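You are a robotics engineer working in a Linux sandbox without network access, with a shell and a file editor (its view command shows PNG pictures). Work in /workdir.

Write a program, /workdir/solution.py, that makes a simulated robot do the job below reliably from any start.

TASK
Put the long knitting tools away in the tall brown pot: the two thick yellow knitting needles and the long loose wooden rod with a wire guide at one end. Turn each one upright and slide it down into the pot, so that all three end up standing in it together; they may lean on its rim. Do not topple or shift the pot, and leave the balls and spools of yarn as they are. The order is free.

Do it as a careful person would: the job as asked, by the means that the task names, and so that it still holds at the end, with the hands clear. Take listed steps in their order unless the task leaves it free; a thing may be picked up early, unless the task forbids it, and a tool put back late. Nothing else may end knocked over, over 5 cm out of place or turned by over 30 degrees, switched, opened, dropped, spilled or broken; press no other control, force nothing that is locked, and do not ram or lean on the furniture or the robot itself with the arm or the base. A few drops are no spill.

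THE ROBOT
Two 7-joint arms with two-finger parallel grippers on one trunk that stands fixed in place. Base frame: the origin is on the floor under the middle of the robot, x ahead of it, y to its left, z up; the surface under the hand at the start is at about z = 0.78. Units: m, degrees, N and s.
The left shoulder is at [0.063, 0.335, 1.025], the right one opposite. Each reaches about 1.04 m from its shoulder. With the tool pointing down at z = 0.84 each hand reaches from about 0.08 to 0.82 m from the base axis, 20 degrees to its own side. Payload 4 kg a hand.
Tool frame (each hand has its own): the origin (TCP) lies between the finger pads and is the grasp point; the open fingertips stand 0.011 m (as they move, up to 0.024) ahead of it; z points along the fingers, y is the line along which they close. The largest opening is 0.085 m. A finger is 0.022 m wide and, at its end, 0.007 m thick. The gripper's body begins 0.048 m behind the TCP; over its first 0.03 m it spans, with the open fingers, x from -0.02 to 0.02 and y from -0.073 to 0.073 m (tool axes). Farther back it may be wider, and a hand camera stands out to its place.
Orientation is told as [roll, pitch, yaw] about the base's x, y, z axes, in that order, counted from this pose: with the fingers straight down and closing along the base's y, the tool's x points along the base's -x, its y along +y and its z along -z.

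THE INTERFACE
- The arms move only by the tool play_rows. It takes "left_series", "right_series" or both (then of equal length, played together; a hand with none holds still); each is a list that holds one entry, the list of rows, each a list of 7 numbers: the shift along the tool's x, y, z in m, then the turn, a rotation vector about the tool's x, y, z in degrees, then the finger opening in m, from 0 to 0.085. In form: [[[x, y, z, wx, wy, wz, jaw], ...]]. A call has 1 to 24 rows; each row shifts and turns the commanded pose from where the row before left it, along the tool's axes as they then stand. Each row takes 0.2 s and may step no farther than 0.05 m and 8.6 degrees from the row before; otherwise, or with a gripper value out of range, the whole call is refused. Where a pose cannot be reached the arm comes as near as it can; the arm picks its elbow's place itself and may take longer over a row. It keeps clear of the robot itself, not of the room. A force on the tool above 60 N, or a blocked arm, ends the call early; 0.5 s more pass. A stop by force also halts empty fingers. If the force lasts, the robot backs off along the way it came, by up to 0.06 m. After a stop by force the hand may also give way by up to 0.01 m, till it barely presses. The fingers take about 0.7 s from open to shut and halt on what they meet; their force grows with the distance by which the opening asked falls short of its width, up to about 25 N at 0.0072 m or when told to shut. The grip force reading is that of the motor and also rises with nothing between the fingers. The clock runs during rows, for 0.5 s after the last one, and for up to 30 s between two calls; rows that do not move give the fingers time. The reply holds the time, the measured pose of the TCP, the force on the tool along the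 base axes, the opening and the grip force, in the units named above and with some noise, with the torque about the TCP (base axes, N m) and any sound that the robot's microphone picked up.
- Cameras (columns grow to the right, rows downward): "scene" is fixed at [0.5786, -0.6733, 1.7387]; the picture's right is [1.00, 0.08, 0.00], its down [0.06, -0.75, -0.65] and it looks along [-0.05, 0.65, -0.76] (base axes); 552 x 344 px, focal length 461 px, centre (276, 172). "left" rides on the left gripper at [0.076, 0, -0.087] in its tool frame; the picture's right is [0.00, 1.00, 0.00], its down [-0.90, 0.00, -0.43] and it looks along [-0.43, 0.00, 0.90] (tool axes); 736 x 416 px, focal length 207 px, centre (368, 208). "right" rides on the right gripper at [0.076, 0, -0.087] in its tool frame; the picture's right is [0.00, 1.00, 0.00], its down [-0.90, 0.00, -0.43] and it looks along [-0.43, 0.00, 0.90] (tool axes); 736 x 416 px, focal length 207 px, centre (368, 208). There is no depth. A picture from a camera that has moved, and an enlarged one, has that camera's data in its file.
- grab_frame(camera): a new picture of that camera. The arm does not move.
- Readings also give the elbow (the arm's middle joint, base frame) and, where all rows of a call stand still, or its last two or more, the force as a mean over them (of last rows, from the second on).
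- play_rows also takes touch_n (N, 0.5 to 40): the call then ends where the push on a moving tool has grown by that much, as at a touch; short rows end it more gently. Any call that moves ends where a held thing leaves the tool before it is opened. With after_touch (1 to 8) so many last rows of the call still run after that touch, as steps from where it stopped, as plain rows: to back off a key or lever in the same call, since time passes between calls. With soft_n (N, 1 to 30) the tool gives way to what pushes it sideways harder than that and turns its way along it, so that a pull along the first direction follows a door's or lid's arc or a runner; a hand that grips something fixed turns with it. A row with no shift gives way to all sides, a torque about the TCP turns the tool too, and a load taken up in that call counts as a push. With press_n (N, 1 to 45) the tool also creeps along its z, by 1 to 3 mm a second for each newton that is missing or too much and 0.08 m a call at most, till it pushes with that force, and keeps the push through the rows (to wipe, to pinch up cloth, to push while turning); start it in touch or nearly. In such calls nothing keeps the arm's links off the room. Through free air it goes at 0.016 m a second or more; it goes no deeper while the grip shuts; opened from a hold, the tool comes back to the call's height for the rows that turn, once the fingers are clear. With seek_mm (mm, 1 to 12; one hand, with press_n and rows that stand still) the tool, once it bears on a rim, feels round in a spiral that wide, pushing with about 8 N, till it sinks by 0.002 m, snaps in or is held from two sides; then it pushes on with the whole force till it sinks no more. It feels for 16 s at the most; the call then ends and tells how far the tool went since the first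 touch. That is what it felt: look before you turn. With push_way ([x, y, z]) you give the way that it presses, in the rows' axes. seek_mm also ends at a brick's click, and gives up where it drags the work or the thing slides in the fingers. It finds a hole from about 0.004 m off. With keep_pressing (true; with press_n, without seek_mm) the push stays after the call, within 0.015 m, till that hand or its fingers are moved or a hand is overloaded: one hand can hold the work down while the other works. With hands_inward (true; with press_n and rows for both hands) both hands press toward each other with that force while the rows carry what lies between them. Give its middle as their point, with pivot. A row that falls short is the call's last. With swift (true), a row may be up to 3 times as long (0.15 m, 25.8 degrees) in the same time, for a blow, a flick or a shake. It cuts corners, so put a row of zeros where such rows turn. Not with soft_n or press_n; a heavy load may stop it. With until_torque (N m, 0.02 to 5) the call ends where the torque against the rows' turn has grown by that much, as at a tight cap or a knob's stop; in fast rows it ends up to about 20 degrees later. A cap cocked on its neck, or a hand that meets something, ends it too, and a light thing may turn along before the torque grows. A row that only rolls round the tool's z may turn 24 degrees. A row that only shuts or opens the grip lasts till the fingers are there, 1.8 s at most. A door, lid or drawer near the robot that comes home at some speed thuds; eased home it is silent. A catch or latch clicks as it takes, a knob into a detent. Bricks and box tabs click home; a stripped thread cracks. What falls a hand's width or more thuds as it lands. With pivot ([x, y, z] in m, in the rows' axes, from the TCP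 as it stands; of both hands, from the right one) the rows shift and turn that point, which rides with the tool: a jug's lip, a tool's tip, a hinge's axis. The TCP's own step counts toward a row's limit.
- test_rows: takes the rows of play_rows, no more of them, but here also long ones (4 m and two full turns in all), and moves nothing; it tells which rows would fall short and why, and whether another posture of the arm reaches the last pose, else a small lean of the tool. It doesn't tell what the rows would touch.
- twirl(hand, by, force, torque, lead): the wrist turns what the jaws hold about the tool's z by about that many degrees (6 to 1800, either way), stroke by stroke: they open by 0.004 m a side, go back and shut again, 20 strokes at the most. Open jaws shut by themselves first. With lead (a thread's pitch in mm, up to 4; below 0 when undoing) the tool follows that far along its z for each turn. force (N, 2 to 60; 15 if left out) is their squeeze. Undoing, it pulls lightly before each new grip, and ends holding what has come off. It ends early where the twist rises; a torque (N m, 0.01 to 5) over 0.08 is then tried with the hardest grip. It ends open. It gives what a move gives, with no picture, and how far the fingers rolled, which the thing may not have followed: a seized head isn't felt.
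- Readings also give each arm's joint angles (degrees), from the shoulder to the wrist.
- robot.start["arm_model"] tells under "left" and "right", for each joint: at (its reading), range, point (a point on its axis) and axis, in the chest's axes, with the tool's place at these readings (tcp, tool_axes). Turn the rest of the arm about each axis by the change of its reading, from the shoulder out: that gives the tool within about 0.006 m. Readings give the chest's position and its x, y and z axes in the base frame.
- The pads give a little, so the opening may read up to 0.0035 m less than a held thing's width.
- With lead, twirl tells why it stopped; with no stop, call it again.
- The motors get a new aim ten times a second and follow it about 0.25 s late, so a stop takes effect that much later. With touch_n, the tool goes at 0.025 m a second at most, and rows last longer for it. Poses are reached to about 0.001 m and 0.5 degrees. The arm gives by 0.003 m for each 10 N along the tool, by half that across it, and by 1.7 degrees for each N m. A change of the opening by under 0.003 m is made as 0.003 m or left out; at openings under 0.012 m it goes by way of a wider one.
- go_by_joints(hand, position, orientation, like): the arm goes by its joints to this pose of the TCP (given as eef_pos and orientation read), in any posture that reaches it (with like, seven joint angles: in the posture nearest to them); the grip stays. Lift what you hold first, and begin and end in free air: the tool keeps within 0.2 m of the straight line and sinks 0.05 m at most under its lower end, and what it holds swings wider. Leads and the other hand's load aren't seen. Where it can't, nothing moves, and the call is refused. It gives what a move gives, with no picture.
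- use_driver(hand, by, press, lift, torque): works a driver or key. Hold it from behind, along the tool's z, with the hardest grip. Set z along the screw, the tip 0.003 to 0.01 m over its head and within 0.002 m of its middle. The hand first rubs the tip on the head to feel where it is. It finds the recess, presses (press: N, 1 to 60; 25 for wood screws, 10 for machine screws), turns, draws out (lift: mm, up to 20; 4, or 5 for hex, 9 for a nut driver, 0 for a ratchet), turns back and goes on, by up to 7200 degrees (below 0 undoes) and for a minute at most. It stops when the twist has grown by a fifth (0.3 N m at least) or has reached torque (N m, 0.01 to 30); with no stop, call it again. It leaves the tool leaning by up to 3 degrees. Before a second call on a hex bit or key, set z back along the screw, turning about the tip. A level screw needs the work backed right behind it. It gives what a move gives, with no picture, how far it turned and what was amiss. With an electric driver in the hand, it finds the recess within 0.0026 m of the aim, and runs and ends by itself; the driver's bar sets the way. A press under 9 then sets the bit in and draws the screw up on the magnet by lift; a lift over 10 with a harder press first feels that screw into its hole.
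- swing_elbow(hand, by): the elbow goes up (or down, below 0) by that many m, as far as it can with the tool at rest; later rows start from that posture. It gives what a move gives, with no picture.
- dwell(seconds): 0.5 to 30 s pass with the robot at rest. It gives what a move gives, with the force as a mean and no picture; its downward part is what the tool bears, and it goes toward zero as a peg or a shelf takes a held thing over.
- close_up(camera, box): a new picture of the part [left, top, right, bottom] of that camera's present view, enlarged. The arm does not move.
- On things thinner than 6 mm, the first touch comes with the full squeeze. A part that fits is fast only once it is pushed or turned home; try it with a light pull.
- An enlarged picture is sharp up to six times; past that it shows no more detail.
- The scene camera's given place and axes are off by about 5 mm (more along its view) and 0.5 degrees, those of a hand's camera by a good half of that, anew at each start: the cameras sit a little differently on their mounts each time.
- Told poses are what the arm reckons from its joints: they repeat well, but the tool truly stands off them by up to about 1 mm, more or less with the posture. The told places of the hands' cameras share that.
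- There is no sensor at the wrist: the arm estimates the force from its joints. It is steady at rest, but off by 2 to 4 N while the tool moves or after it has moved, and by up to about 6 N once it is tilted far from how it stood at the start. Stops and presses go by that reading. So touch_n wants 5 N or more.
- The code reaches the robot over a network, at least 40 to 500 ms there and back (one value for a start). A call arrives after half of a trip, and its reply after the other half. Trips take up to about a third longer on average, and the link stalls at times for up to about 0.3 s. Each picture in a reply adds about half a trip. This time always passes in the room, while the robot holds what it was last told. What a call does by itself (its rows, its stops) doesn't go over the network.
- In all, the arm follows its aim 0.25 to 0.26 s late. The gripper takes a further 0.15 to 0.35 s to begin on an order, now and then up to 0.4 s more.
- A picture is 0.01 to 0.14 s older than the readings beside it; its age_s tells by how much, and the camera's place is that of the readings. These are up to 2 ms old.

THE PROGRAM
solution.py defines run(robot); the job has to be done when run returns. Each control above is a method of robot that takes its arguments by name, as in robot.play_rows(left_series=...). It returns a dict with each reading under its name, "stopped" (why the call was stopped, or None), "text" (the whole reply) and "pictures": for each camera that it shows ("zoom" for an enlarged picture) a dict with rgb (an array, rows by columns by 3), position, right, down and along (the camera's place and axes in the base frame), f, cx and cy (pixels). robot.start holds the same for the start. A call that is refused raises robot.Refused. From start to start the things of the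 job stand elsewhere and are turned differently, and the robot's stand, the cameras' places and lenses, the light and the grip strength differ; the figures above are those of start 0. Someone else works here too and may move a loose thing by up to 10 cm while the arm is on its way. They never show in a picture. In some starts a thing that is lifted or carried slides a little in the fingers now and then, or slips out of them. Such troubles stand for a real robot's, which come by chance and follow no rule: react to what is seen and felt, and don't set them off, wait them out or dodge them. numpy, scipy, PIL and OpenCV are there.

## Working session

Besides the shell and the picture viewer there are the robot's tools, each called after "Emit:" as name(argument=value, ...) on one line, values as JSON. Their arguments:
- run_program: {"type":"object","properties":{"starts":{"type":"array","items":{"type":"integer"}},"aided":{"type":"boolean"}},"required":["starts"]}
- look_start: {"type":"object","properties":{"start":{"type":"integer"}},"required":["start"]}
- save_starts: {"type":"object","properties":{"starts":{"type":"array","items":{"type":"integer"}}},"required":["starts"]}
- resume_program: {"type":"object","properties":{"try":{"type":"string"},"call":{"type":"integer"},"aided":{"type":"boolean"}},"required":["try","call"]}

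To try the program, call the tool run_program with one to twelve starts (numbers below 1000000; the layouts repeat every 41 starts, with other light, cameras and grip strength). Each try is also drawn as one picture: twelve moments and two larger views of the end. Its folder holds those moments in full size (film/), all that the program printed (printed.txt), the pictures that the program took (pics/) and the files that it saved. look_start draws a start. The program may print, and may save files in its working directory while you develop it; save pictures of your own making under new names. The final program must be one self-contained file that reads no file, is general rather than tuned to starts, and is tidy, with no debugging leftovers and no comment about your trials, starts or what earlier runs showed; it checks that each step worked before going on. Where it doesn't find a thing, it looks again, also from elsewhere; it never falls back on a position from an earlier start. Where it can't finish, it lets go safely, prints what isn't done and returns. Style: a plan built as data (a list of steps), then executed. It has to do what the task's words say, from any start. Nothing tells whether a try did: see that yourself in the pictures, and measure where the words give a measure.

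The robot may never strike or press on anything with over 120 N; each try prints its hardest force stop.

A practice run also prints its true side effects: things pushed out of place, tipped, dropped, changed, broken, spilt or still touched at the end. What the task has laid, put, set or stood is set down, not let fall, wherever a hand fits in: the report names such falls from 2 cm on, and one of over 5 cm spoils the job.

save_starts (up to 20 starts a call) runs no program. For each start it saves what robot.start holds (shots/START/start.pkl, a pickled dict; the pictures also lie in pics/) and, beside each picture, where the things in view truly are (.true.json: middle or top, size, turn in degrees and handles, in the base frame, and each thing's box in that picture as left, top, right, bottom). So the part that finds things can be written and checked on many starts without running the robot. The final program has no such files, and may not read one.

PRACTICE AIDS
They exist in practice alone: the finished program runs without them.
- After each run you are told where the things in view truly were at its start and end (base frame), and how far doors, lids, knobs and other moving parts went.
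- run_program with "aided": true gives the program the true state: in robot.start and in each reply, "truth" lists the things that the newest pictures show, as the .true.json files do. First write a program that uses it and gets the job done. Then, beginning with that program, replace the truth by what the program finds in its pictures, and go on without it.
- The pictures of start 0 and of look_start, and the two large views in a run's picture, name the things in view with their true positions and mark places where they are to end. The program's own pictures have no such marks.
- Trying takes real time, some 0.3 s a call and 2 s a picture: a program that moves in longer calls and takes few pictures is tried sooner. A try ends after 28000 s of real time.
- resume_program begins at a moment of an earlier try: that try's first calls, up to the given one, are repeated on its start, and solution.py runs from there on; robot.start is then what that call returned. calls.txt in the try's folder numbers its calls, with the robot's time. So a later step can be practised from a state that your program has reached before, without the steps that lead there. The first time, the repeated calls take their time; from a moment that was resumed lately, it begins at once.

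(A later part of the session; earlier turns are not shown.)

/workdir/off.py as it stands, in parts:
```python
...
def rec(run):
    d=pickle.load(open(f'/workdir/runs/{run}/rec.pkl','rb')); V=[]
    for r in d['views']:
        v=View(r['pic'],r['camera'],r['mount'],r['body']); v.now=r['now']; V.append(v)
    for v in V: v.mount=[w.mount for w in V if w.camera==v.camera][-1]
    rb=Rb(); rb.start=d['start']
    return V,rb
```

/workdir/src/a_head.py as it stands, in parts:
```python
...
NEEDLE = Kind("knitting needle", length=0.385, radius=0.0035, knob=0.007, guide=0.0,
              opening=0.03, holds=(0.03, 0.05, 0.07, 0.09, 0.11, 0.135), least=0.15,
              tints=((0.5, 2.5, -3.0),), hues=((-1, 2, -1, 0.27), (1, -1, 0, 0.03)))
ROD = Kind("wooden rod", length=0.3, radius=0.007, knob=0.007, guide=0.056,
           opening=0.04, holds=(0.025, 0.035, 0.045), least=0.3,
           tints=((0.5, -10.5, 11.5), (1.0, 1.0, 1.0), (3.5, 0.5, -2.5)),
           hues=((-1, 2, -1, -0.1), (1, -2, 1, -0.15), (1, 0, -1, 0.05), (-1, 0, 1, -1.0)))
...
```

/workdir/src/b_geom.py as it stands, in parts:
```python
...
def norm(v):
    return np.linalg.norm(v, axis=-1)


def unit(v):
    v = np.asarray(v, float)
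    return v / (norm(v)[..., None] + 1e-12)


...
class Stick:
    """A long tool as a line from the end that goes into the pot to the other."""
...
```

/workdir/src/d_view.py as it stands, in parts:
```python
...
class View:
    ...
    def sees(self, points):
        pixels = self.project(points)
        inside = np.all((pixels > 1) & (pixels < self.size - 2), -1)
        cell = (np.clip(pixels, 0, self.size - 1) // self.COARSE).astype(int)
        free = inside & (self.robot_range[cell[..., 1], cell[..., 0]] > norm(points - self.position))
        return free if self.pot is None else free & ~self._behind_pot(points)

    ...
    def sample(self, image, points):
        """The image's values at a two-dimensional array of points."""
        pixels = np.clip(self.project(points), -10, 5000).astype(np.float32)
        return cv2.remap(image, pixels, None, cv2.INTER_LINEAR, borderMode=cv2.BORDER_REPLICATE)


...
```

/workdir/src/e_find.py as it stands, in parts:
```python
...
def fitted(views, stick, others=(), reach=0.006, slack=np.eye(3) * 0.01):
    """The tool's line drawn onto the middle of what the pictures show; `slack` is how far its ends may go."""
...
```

View /workdir/v/a.png

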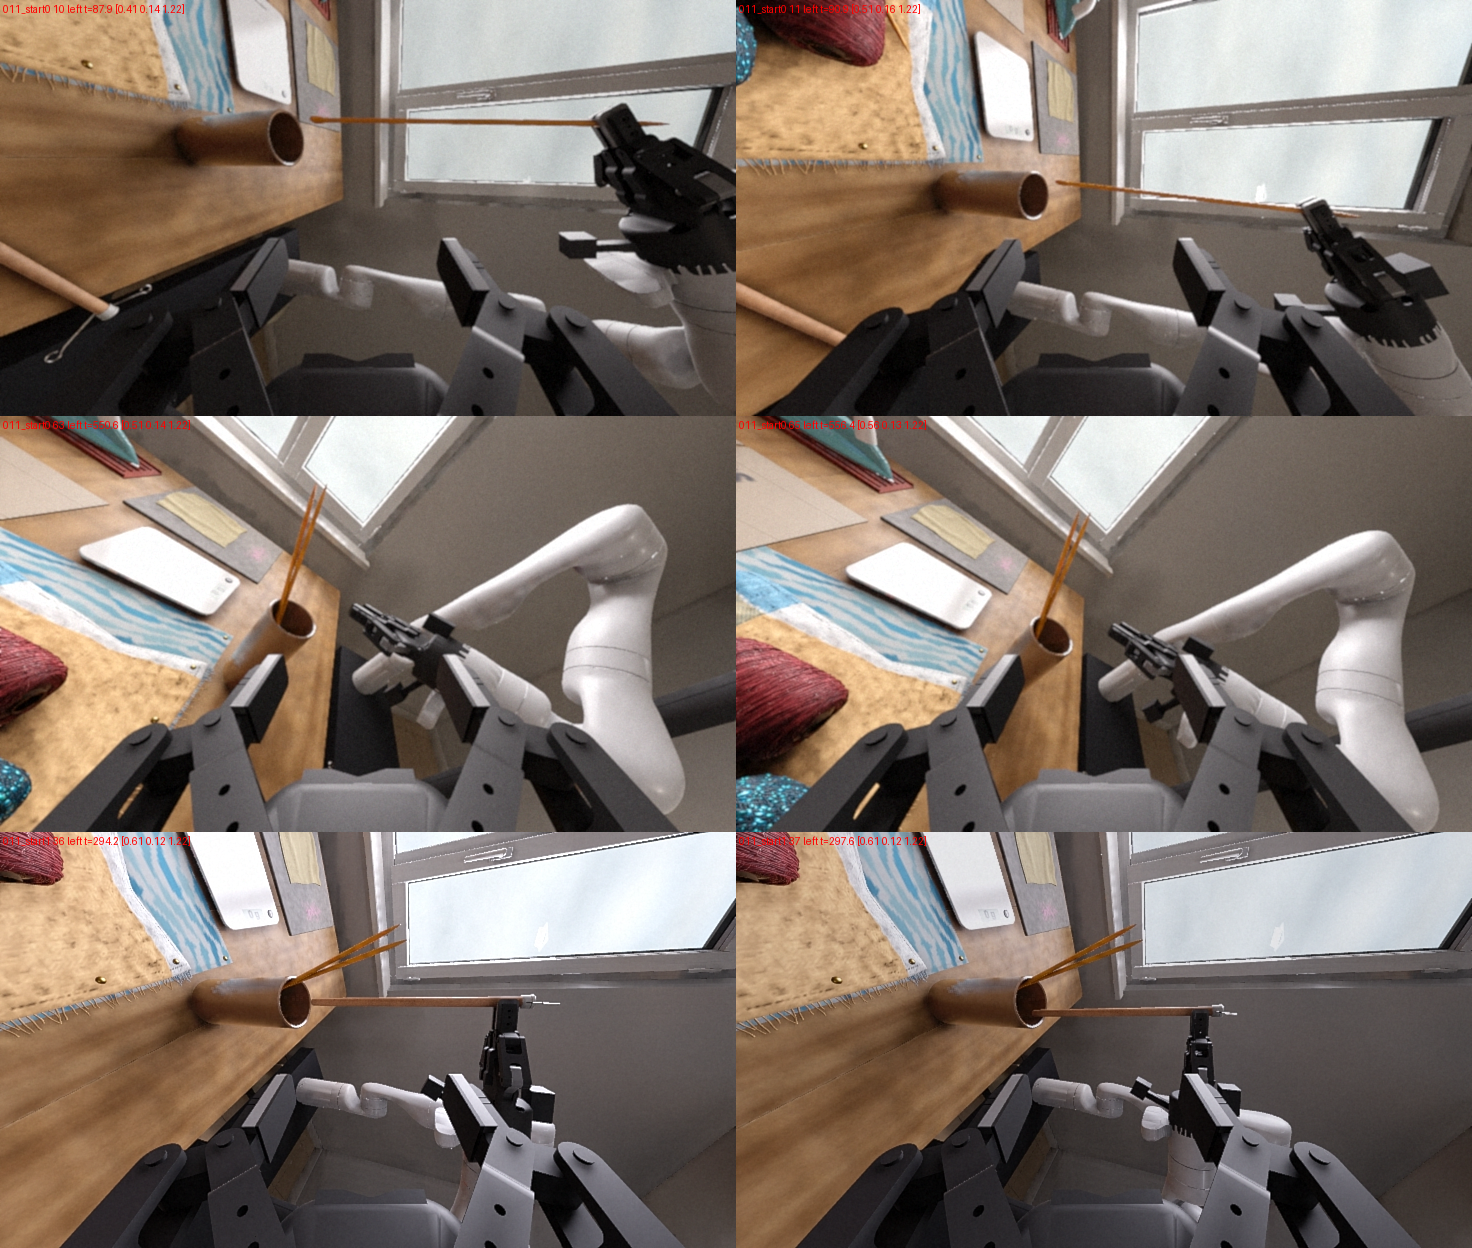

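```bash
cd /workdir && find runs -name "*zoom*" | head; f=$(find runs -name "*zoom.json" | head -3); for x in $f; do cat $x | tr -d ' \n' | cut -c1-500; echo; python3 -c "
from PIL import Image; print(Image.open('$x'.replace('.json','.png')).size)"; done; grep -h close_up runs/00[3-7]*/solution.py | head -5; cat runs/011_start1/log.txt | cut -c1-250 | grep -v "pot score"
```

```text
runs/003_start0/pics/011_zoom.png
runs/003_start0/pics/007_zoom.json
runs/003_start0/pics/023_zoom.png
runs/003_start0/pics/018_zoom.png
runs/003_start0/pics/011_zoom.json
runs/003_start0/pics/007_zoom.png
runs/003_start0/pics/014_zoom.json
runs/003_start0/pics/014_zoom.png
runs/003_start0/pics/023_zoom.json
runs/003_start0/pics/018_zoom.json
{"position":[0.699,-0.1179,1.1209],"right":[0.7045,-0.7075,0.0559],"down":[-0.594,-0.6309,-0.4992],"along":[0.3884,0.3184,-0.8647],"f":374.8,"cx":368.0,"cy":249.6,"age_s":0.031}

(736, 416)
{"position":[0.779,-0.1781,1.0794],"right":[0.6738,-0.6653,-0.3215],"down":[-0.71,-0.4623,-0.5313],"along":[0.2048,0.5862,-0.7838],"f":431.1,"cx":368.0,"cy":224.6,"age_s":0.044}

(736, 416)
{"position":[0.6803,0.0205,1.0792],"right":[-0.0077,-0.9914,0.1301],"down":[-0.8191,-0.0684,-0.5696],"along":[0.5736,-0.111,-0.8115],"f":423.7,"cx":368.0,"cy":224.4,"age_s":0.033}

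(736, 416)
[6 cpu 2] pot [ 0.49  -0.161  0.   ]
[6 cpu 4] knitting needle guesses 47 scores [0.79 0.48]
[6 cpu 4] marks [0.27 0.94]
[6 cpu 4] marks [0.39 0.98]
[6 cpu 6] wooden rod guesses 158 scores [0.88 0.22]
[6 cpu 6] wooden rod guesses 158 scores [0.88]
[6 cpu 6] marks [1. 0.]
[6 cpu 6] lying <kni foot [1.055 0.163 0.867] top [ 0.788 -0.113  0.858] h -134 el -1> <kni foot [1.048 0.107 0.897] top [ 0.742 -0.102  0.798] h -146 el -15> <woo foot [0.515 0.138 0.791] top [0.243 0.012 0.791] h -155 el -0>
[6 cpu 6] STEP choose 21.2
[6 cpu 10] grasp right [ 0.    35.     1.     0.     0.05   0.008] cost 0.64 own 0.39 height 0.05059641129427561 [  4.0621  42.2242  -3.0457  68.3322 -30.0026  44.3647  57.1851]
[6 cpu 10] STEP look_closely 33.7
[9 cpu 11] knitting needle guesses 9 scores [0.8 0.7]
[9 cpu 11] marks [0.5  0.99]
[9 cpu 11] marks [0.5  0.89]
[9 cpu 11] close <kni foot [ 0.781 -0.12   0.857] top [1.048 0.156 0.868] h 46 el 2> <kni foot [ 0.741 -0.102  0.799] top [1.049 0.106 0.898] h 34 el 15>
[9 cpu 15] grasp right [ 0.    35.     1.     0.     0.03   0.008] cost 0.49 own 0.45 height 0.04920983992664829 [  1.1487  39.264   -4.3074  74.7362 -32.2152  42.0987  61.7802]
[9 cpu 15] STEP take 45.5
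[10 cpu 15] recheck 0.7 [ 0.0009 -0.0009  0.    ] [-0.0001  0.0001 -0.    ]
[10 cpu 15] left 0.0007735123935551213 [0.0005 0.0004 0.0004]
[10 cpu 15] width 0.0069
[10 cpu 15] STEP lift 62.4
[10 cpu 15] STEP carry 65.5
[10 cpu 16] STEP watch 73.5
[13 cpu 16] pot [ 0.4901 -0.1621  0.    ]
[13 cpu 17] knitting needle guesses 4 scores [0.89]
[13 cpu 17] held <kni foot [ 0.49  -0.164  1.018] top [ 0.488 -0.161  1.402] h 132 el 90> [-0.0002 -0.0037 -0.012 ] [-0.0015 -0.     -0.012 ]
[13 cpu 17] standing
[13 cpu 17] STEP lower 88.0
[13 cpu 17] way in [-0.018  0.006  0.785] [-0.002 -0.002  0.98 ] [ 0.0287 -0.0104  0.98  ] room 0.015026334038989727 0.01 0.08
[14 cpu 17] pot [ 0.4902 -0.1619  0.    ]
[14 cpu 17] glance 0.88 [ 0.0002 -0.     -0.003 ] [-0.      0.0001 -0.003 ]
[15 cpu 17] pot [ 0.4902 -0.1622  0.    ]
[15 cpu 17] glance 0.87 [ 0.001  -0.0004  0.0089] [ 0.0005 -0.0003  0.009 ]
[15 cpu 17] stopped right 104.5 stopped in row 13 (right hand): the force on the tool changed by as much as was asked; the commanded pose now lies on the row's line, as far along as  [-0.5, -2.3, -2.6]
[15 cpu 17] down [-0.0191  0.0049  0.7869]
[15 cpu 17] STEP let_go 104.5
[15 cpu 17] STEP confirm 111.2
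[18 cpu 17] pot [ 0.4906 -0.1618  0.    ]
[18 cpu 17] knitting needle guesses 6 scores [0.75]
[18 cpu 17] standing <kni foot [ 0.473 -0.153  0.785] top [ 0.568 -0.189  1.155] h -21 el 75>
[18 cpu 17] STEP choose 121.0
[18 cpu 21] grasp right [ 0.    12.     1.    18.     0.11   0.008] cost 1.17 own 0.62 height 0.008006688871762813 [38.2003 45.7053 20.7159 61.5734 -0.4831 45.4593  6.6952]
[18 cpu 21] STEP look_closely 130.4
[21 cpu 23] knitting needle guesses 4 scores [0.83]
[21 cpu 23] marks [0.5  0.96]
[21 cpu 23] close <kni foot [ 0.738 -0.103  0.8  ] top [1.048 0.104 0.893] h 34 el 14>
[21 cpu 27] grasp right [  0.     35.      1.    -36.      0.135   0.008] cost 1.89 own 1.27 height 0.00974372785757649 [-10.4364  55.825  -11.1679  55.3095 -55.9861  61.5968  56.925 ]
[21 cpu 27] STEP take 145.8
[22 cpu 27] recheck 0.89 [-0.0011  0.0011  0.001 ] [ 0.002  -0.0021 -0.002 ]
[22 cpu 27] left 0.0012387310409069164 [ 0.0004  0.0007 -0.001 ]
[22 cpu 27] width 0.0069
[22 cpu 27] STEP lift 169.6
[22 cpu 27] STEP carry 173.2
[22 cpu 28] STEP watch 182.0
[25 cpu 29] pot [ 0.4897 -0.1609  0.    ]
[25 cpu 29] knitting needle guesses 4 scores [0.89]
[25 cpu 29] held <kni foot [ 0.49  -0.163  1.033] top [ 0.491 -0.162  1.417] h 61 el 90> [-0.0009 -0.0007  0.003 ] [-0.0003 -0.0004  0.003 ]
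[25 cpu 29] knitting needle guesses 7 scores [0.76]
[25 cpu 29] standing <kni foot [ 0.472 -0.153  0.785] top [ 0.568 -0.188  1.155] h -20 el 75>
[25 cpu 29] STEP lower 197.7
[25 cpu 30] way in [-0.014 -0.018  0.785] [-0.01  -0.014  0.98 ] [-0.0076 -0.022   0.98  ] room 0.010795349465914754 0.01 0.023898188534658485
[26 cpu 30] pot [ 0.4893 -0.1614  0.    ]
[26 cpu 30] glance 0.9 [ 0.0005 -0.0001 -0.    ] [ 0.0001 -0.     -0.    ]
[27 cpu 30] pot [ 0.4893 -0.1615  0.    ]
[27 cpu 30] glance 0.89 [ 0.0008 -0.0002 -0.    ] [-0.0002  0.      0.    ]
[27 cpu 30] stopped right 214.1 stopped in row 12 (right hand): the force on the tool changed by as much as was asked; the commanded pose now lies on the row's line, as far along as  [-0.7, -2.6, -0.8]
[27 cpu 30] down [-0.0135 -0.0182  0.7893]
[27 cpu 30] STEP let_go 214.1
[27 cpu 30] STEP confirm 220.5
[30 cpu 30] pot [ 0.4898 -0.1609  0.    ]
[30 cpu 30] knitting needle guesses 10 scores [0.68 0.67]
[30 cpu 30] standing <kni foot [ 0.468 -0.178  0.785] top [ 0.568 -0.172  1.156] h 4 el 75> <kni foot [ 0.454 -0.16   0.785] top [ 0.584 -0.182  1.146] h -9 el 70>
[30 cpu 30] STEP choose 230.9
[30 cpu 32] grasp right [0.     0.     1.     0.     0.035  0.0185] cost 2.08 own 1.37 height 0.002246775760009645 [ 57.6719  20.4174  -1.5132 100.3492   0.6159  59.2363 -34.5908]
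[30 cpu 32] STEP look_closely 237.1
[33 cpu 33] wooden rod guesses 13 scores [0.87]
[33 cpu 33] marks [0.5 1. ]
[33 cpu 33] close <woo foot [0.237 0.01  0.79 ] top [0.51  0.136 0.788] h 25 el -0>
[33 cpu 35] grasp right [0.     0.     1.     0.     0.035  0.0185] cost 1.46 own 1.2 height 0.004364404979222858 [ 56.3928  20.3422  -3.4966 100.696    1.1003  59.3838 -35.3468]
[33 cpu 35] STEP take 251.7
[34 cpu 35] recheck 0.84 [-0.0003  0.0006  0.    ] [-0.  0.  0.]
[34 cpu 35] left 0.0008577614305204162 [-0.0007  0.0003  0.0004]
[34 cpu 35] width 0.0132
[34 cpu 35] STEP lift 266.2
[34 cpu 35] STEP carry 270.7
[34 cpu 36] STEP watch 279.7
[37 cpu 37] pot [ 0.4907 -0.1622  0.    ]
[37 cpu 37] wooden rod guesses 4 scores [0.76]
[37 cpu 37] held <woo foot [ 0.493 -0.161  1.045] top [ 0.489 -0.171  1.345] h -111 el 88> [ 0.0022 -0.0011  0.0151] [-0.0011 -0.0106  0.0149]
[37 cpu 38] knitting needle guesses 8 scores [0.71 0.65]
[37 cpu 38] standing <kni foot [ 0.465 -0.173  0.785] top [ 0.569 -0.174  1.155] h -0 el 74> <kni foot [ 0.461 -0.138  0.785] top [ 0.584 -0.185  1.146] h -21 el 70>
[37 cpu 38] STEP lower 294.2
[37 cpu 38] way in [-0.022  0.006  0.785] [-0.022 -0.006  0.98 ] [-0.0047 -0.0266  0.98  ] room 0.005196491498017246 -0.0002905684500180451 0.022246650387799893
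[38 cpu 39] pot [ 0.4908 -0.1618  0.    ]
[38 cpu 39] glance 0.37 [-0.0004 -0.001   0.021 ] [ 0.0011 -0.0019  0.0209]
[39 cpu 39] pot [ 0.4908 -0.1618  0.    ]
[39 cpu 39] glance 0.63 [ 0.0033 -0.0002 -0.03  ] [-0.0013  0.0026 -0.0299]
[39 cpu 39] stopped right 309.0 stopped in row 5 (right hand): the force on the tool changed by as much as was asked; the commanded pose now lies on the row's line, as far along as t [-1.2, -2.6, -4.1]
[39 cpu 39] down [-0.0218  0.0035  0.8073]
[39 cpu 39] STEP let_go 309.0
[39 cpu 39] STEP confirm 315.6
[42 cpu 39] pot [ 0.491  -0.1612  0.    ]
[42 cpu 39] knitting needle guesses 10 scores [0.61 0.   0.39]
[42 cpu 39] knitting needle guesses 10 scores [0.65 0.59]
[42 cpu 39] standing <kni foot [ 0.465 -0.164  0.785] top [ 0.568 -0.177  1.155] h -7 el 74> <kni foot [ 0.466 -0.14   0.785] top [ 0.581 -0.19   1.148] h -23 el 71>
[42 cpu 39] SETBACK not all that was put in is seen to stand in the pot
[46 cpu 42] pot [ 0.49  -0.161  0.   ]
[49 cpu 43] pot [ 0.4901 -0.1625  0.    ]
[49 cpu 44] knitting needle guesses 11 scores [0.31 0.54 0.32]
[49 cpu 44] knitting needle guesses 11 scores [0.47 0.52]
[49 cpu 44] wooden rod guesses 3 scores [0.39]
[49 cpu 44] standing <kni foot [ 0.464 -0.119  0.785] top [ 0.574 -0.224  1.137] h -44 el 67> <kni foot [ 0.462 -0.2    0.785] top [ 0.57  -0.143  1.149] h 28 el 71> <woo foot [ 0.471 -0.157  0.785] top [ 0.521 -0.202  1.077] h -42 el 77>
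[49 cpu 44] lying
[49 cpu 44] END 377.6
```

```bash
cd /workdir && cat > t19.py <<'EOF'
from off import *
def prof(v,s):
    pts=np.linspace(s.foot,s.top,13); ac=unit(np.cross(s.axis,pts-v.position))
    side=(s.kind.radius+.001+1.8*norm(pts-v.position)/v.f)[:,None]
    g=np.stack([pts-ac*side,pts,pts+ac*side],1); L=v.sample(v.logs,g); ok=v.sees(pts)
    for i in np.flatnonzero(ok):
        l,c,r=L[i]; f=lambda x:f"G {x[1]:.2f} R-G {x[0]-x[1]:5.2f} G-B {x[1]-x[2]:5.2f}"
        print(i,'core',f(c),'| L',f(l),'| R',f(r))
V,_=rec('011_start0'); s=fitted(V[10:13],Stick(NEEDLE,np.array([.44,-.16,1.03]),np.array([.44,-.16,1.415])),reach=.012); print(s); prof(V[12],s)
s=fitted(V[95:98],Stick(ROD,np.array([.447,-.158,1.035]),np.array([.448,-.159,1.335]))); print(s); prof(V[97],s)
V,_=rec('011_start1'); s=fitted(V[34:37],Stick(ROD,np.array([.493,-.161,1.03]),np.array([.489,-.171,1.33]))); print(s); prof(V[36],s)
s=fitted(V[15:18],Stick(NEEDLE,np.array([.473,-.153,.785]),np.array([.568,-.189,1.155]))); print(s); prof(V[17],s)
EOF
python3 t19.py
```

```text
Stick(kind=Kind(name='knitting needle', length=0.385, radius=0.0035, knob=0.007, guide=0.0, opening=0.03, holds=(0.03, 0.05, 0.07, 0.09, 0.11, 0.135), least=0.15, tints=((0.5, 2.5, -3.0),), hues=((-1, 2, -1, 0.27), (1, -1, 0, 0.03))), foot=array([ 0.44, -0.16,  1.03]), top=array([ 0.44 , -0.16 ,  1.415]))
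0 core G 5.29 R-G  0.15 G-B  0.12 | L G 5.27 R-G  0.16 G-B  0.14 | R G 5.31 R-G  0.15 G-B  0.13
1 core G 5.03 R-G  0.21 G-B  0.25 | L G 4.99 R-G  0.23 G-B  0.26 | R G 5.10 R-G  0.21 G-B  0.24
2 core G 4.59 R-G  0.14 G-B  0.12 | L G 4.56 R-G  0.13 G-B  0.13 | R G 4.59 R-G  0.13 G-B  0.13
3 core G 4.45 R-G  0.14 G-B  0.12 | L G 4.41 R-G  0.16 G-B  0.14 | R G 4.44 R-G  0.16 G-B  0.14
4 core G 4.93 R-G  0.05 G-B  0.07 | L G 4.95 R-G  0.05 G-B  0.05 | R G 4.96 R-G  0.05 G-B  0.05
5 core G 5.52 R-G -0.01 G-B  0.00 | L G 5.51 R-G -0.02 G-B  0.01 | R G 5.53 R-G -0.02 G-B  0.00
6 core G 5.47 R-G -0.02 G-B  0.00 | L G 5.47 R-G -0.02 G-B  0.01 | R G 5.47 R-G -0.01 G-B  0.01
7 core G 5.50 R-G -0.01 G-B  0.01 | L G 5.50 R-G -0.02 G-B  0.01 | R G 5.15 R-G  0.11 G-B  0.06
8 core G 5.55 R-G -0.02 G-B  0.02 | L G 5.55 R-G -0.02 G-B  0.01 | R G 4.59 R-G  0.41 G-B  0.42
9 core G 5.51 R-G -0.02 G-B  0.01 | L G 5.50 R-G -0.01 G-B  0.01 | R G 4.78 R-G  0.30 G-B  0.31
10 core G 5.15 R-G  0.10 G-B  0.06 | L G 5.47 R-G -0.03 G-B  0.00 | R G 5.47 R-G  0.02 G-B  0.01
12 core G 5.13 R-G  0.11 G-B  0.05 | L G 5.52 R-G -0.03 G-B -0.00 | R G 5.51 R-G -0.03 G-B  0.00
Stick(kind=Kind(name='wooden rod', length=0.3, radius=0.007, knob=0.007, guide=0.056, opening=0.04, holds=(0.025, 0.035, 0.045), least=0.3, tints=((0.5, -10.5, 11.5), (1.0, 1.0, 1.0), (3.5, 0.5, -2.5)), hues=((-1, 2, -1, -0.1), (1, -2, 1, -0.15), (1, 0, -1, 0.05), (-1, 0, 1, -1.0))), foot=array([ 0.447, -0.158,  1.035]), top=array([ 0.448, -0.159,  1.335]))
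0 core G 5.31 R-G  0.18 G-B  0.20 | L G 4.54 R-G  0.42 G-B -0.20 | R G 4.50 R-G -0.19 G-B -0.19
1 core G 5.32 R-G  0.17 G-B  0.19 | L G 4.84 R-G  0.05 G-B -0.02 | R G 5.57 R-G -0.01 G-B -0.01
2 core G 5.31 R-G  0.17 G-B  0.18 | L G 5.56 R-G -0.00 G-B -0.02 | R G 5.25 R-G -0.00 G-B -0.13
3 core G 5.37 R-G  0.14 G-B  0.17 | L G 5.14 R-G  0.03 G-B  0.00 | R G 5.06 R-G -0.84 G-B -0.45
4 core G 5.42 R-G  0.13 G-B  0.15 | L G 5.18 R-G  0.03 G-B  0.01 | R G 5.10 R-G  0.08 G-B  0.03
5 core G 5.41 R-G  0.12 G-B  0.13 | L G 5.20 R-G  0.04 G-B  0.01 | R G 5.18 R-G  0.05 G-B  0.02
6 core G 5.43 R-G  0.11 G-B  0.12 | L G 5.22 R-G  0.04 G-B  0.01 | R G 5.21 R-G  0.03 G-B  0.02
7 core G 5.43 R-G  0.10 G-B  0.12 | L G 5.28 R-G  0.03 G-B  0.01 | R G 5.20 R-G  0.03 G-B  0.02
8 core G 5.39 R-G  0.11 G-B  0.12 | L G 5.26 R-G  0.04 G-B  0.02 | R G 5.21 R-G  0.03 G-B  0.02
9 core G 5.41 R-G  0.12 G-B  0.13 | L G 5.25 R-G  0.03 G-B  0.02 | R G 5.20 R-G  0.03 G-B  0.02
10 core G 5.41 R-G  0.11 G-B  0.13 | L G 5.23 R-G  0.04 G-B  0.02 | R G 3.42 R-G  0.25 G-B -0.03
11 core G 5.31 R-G  0.05 G-B  0.03 | L G 5.52 R-G -0.01 G-B -0.01 | R G 4.94 R-G  0.03 G-B -0.03
Stick(kind=Kind(name='wooden rod', length=0.3, radius=0.007, knob=0.007, guide=0.056, opening=0.04, holds=(0.025, 0.035, 0.045), least=0.3, tints=((0.5, -10.5, 11.5), (1.0, 1.0, 1.0), (3.5, 0.5, -2.5)), hues=((-1, 2, -1, -0.1), (1, -2, 1, -0.15), (1, 0, -1, 0.05), (-1, 0, 1, -1.0))), foot=array([ 0.493, -0.16 ,  1.03 ]), top=array([ 0.488, -0.171,  1.33 ]))
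0 core G 4.51 R-G  0.42 G-B  0.31 | L G 5.02 R-G  0.25 G-B  0.28 | R G 5.13 R-G  0.22 G-B  0.23
1 core G 4.54 R-G  0.41 G-B  0.33 | L G 4.37 R-G  0.24 G-B  0.21 | R G 4.82 R-G  0.25 G-B  0.23
2 core G 4.51 R-G  0.39 G-B  0.34 | L G 4.39 R-G  0.11 G-B  0.03 | R G 4.34 R-G  0.13 G-B  0.05
3 core G 4.53 R-G  0.41 G-B  0.34 | L G 4.44 R-G  0.12 G-B  0.05 | R G 4.48 R-G  0.12 G-B  0.05
4 core G 4.45 R-G  0.41 G-B  0.32 | L G 4.53 R-G  0.11 G-B  0.04 | R G 4.70 R-G  0.10 G-B  0.02
5 core G 4.47 R-G  0.40 G-B  0.31 | L G 4.60 R-G  0.10 G-B  0.03 | R G 4.68 R-G  0.10 G-B  0.00
6 core G 4.40 R-G  0.41 G-B  0.30 | L G 4.63 R-G  0.10 G-B  0.01 | R G 4.71 R-G  0.09 G-B  0.01
7 core G 4.48 R-G  0.38 G-B  0.31 | L G 4.73 R-G  0.06 G-B  0.03 | R G 4.70 R-G  0.09 G-B -0.01
8 core G 4.46 R-G  0.38 G-B  0.29 | L G 4.73 R-G  0.07 G-B  0.02 | R G 4.72 R-G  0.08 G-B  0.02
9 core G 4.47 R-G  0.38 G-B  0.27 | L G 4.72 R-G  0.08 G-B  0.02 | R G 4.70 R-G  0.09 G-B  0.01
10 core G 4.24 R-G  0.41 G-B  0.26 | L G 4.74 R-G  0.07 G-B  0.02 | R G 4.73 R-G  0.09 G-B  0.02
12 core G 5.56 R-G  0.01 G-B -0.01 | L G 4.71 R-G  0.07 G-B  0.01 | R G 4.71 R-G  0.05 G-B -0.00
Stick(kind=Kind(name='knitting needle', length=0.385, radius=0.0035, knob=0.007, guide=0.0, opening=0.03, holds=(0.03, 0.05, 0.07, 0.09, 0.11, 0.135), least=0.15, tints=((0.5, 2.5, -3.0),), hues=((-1, 2, -1, 0.27), (1, -1, 0, 0.03))), foot=array([ 0.472, -0.153,  0.785]), top=array([ 0.568, -0.19 ,  1.155]))
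0 core G 3.85 R-G  0.50 G-B  0.43 | L G 3.97 R-G  0.44 G-B  0.42 | R G 3.92 R-G  0.49 G-B  0.38
1 core G 3.99 R-G  0.44 G-B  0.40 | L G 3.88 R-G  0.52 G-B  0.39 | R G 4.11 R-G  0.41 G-B  0.43
2 core G 4.15 R-G  0.41 G-B  0.42 | L G 4.03 R-G  0.44 G-B  0.41 | R G 4.30 R-G  0.37 G-B  0.39
3 core G 4.35 R-G  0.35 G-B  0.35 | L G 4.20 R-G  0.39 G-B  0.40 | R G 4.50 R-G  0.29 G-B  0.24
4 core G 4.45 R-G  0.32 G-B  0.32 | L G 4.38 R-G  0.35 G-B  0.34 | R G 4.56 R-G  0.22 G-B  0.12
5 core G 4.49 R-G  0.26 G-B  0.15 | L G 4.47 R-G  0.28 G-B  0.23 | R G 4.59 R-G  0.16 G-B  0.05
6 core G 3.65 R-G  0.62 G-B  0.78 | L G 3.32 R-G  0.42 G-B  0.26 | R G 5.10 R-G  0.11 G-B  0.04
7 core G 4.45 R-G  0.50 G-B  1.03 | L G 4.99 R-G  0.19 G-B  0.15 | R G 5.11 R-G  0.17 G-B  0.12
8 core G 4.51 R-G  0.46 G-B  0.88 | L G 4.96 R-G  0.20 G-B  0.14 | R G 5.13 R-G  0.17 G-B  0.11
9 core G 4.54 R-G  0.48 G-B  1.15 | L G 4.77 R-G  0.24 G-B  0.27 | R G 4.86 R-G  0.25 G-B  0.23
10 core G 4.49 R-G  0.51 G-B  1.07 | L G 4.40 R-G  0.14 G-B  0.06 | R G 4.35 R-G  0.13 G-B  0.06
11 core G 4.51 R-G  0.44 G-B  1.10 | L G 4.72 R-G  0.12 G-B  0.04 | R G 4.42 R-G  0.16 G-B  0.10
12 core G 4.51 R-G  0.47 G-B  0.79 | L G 4.89 R-G  0.04 G-B -0.01 | R G 4.92 R-G  0.04 G-B -0.02
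```

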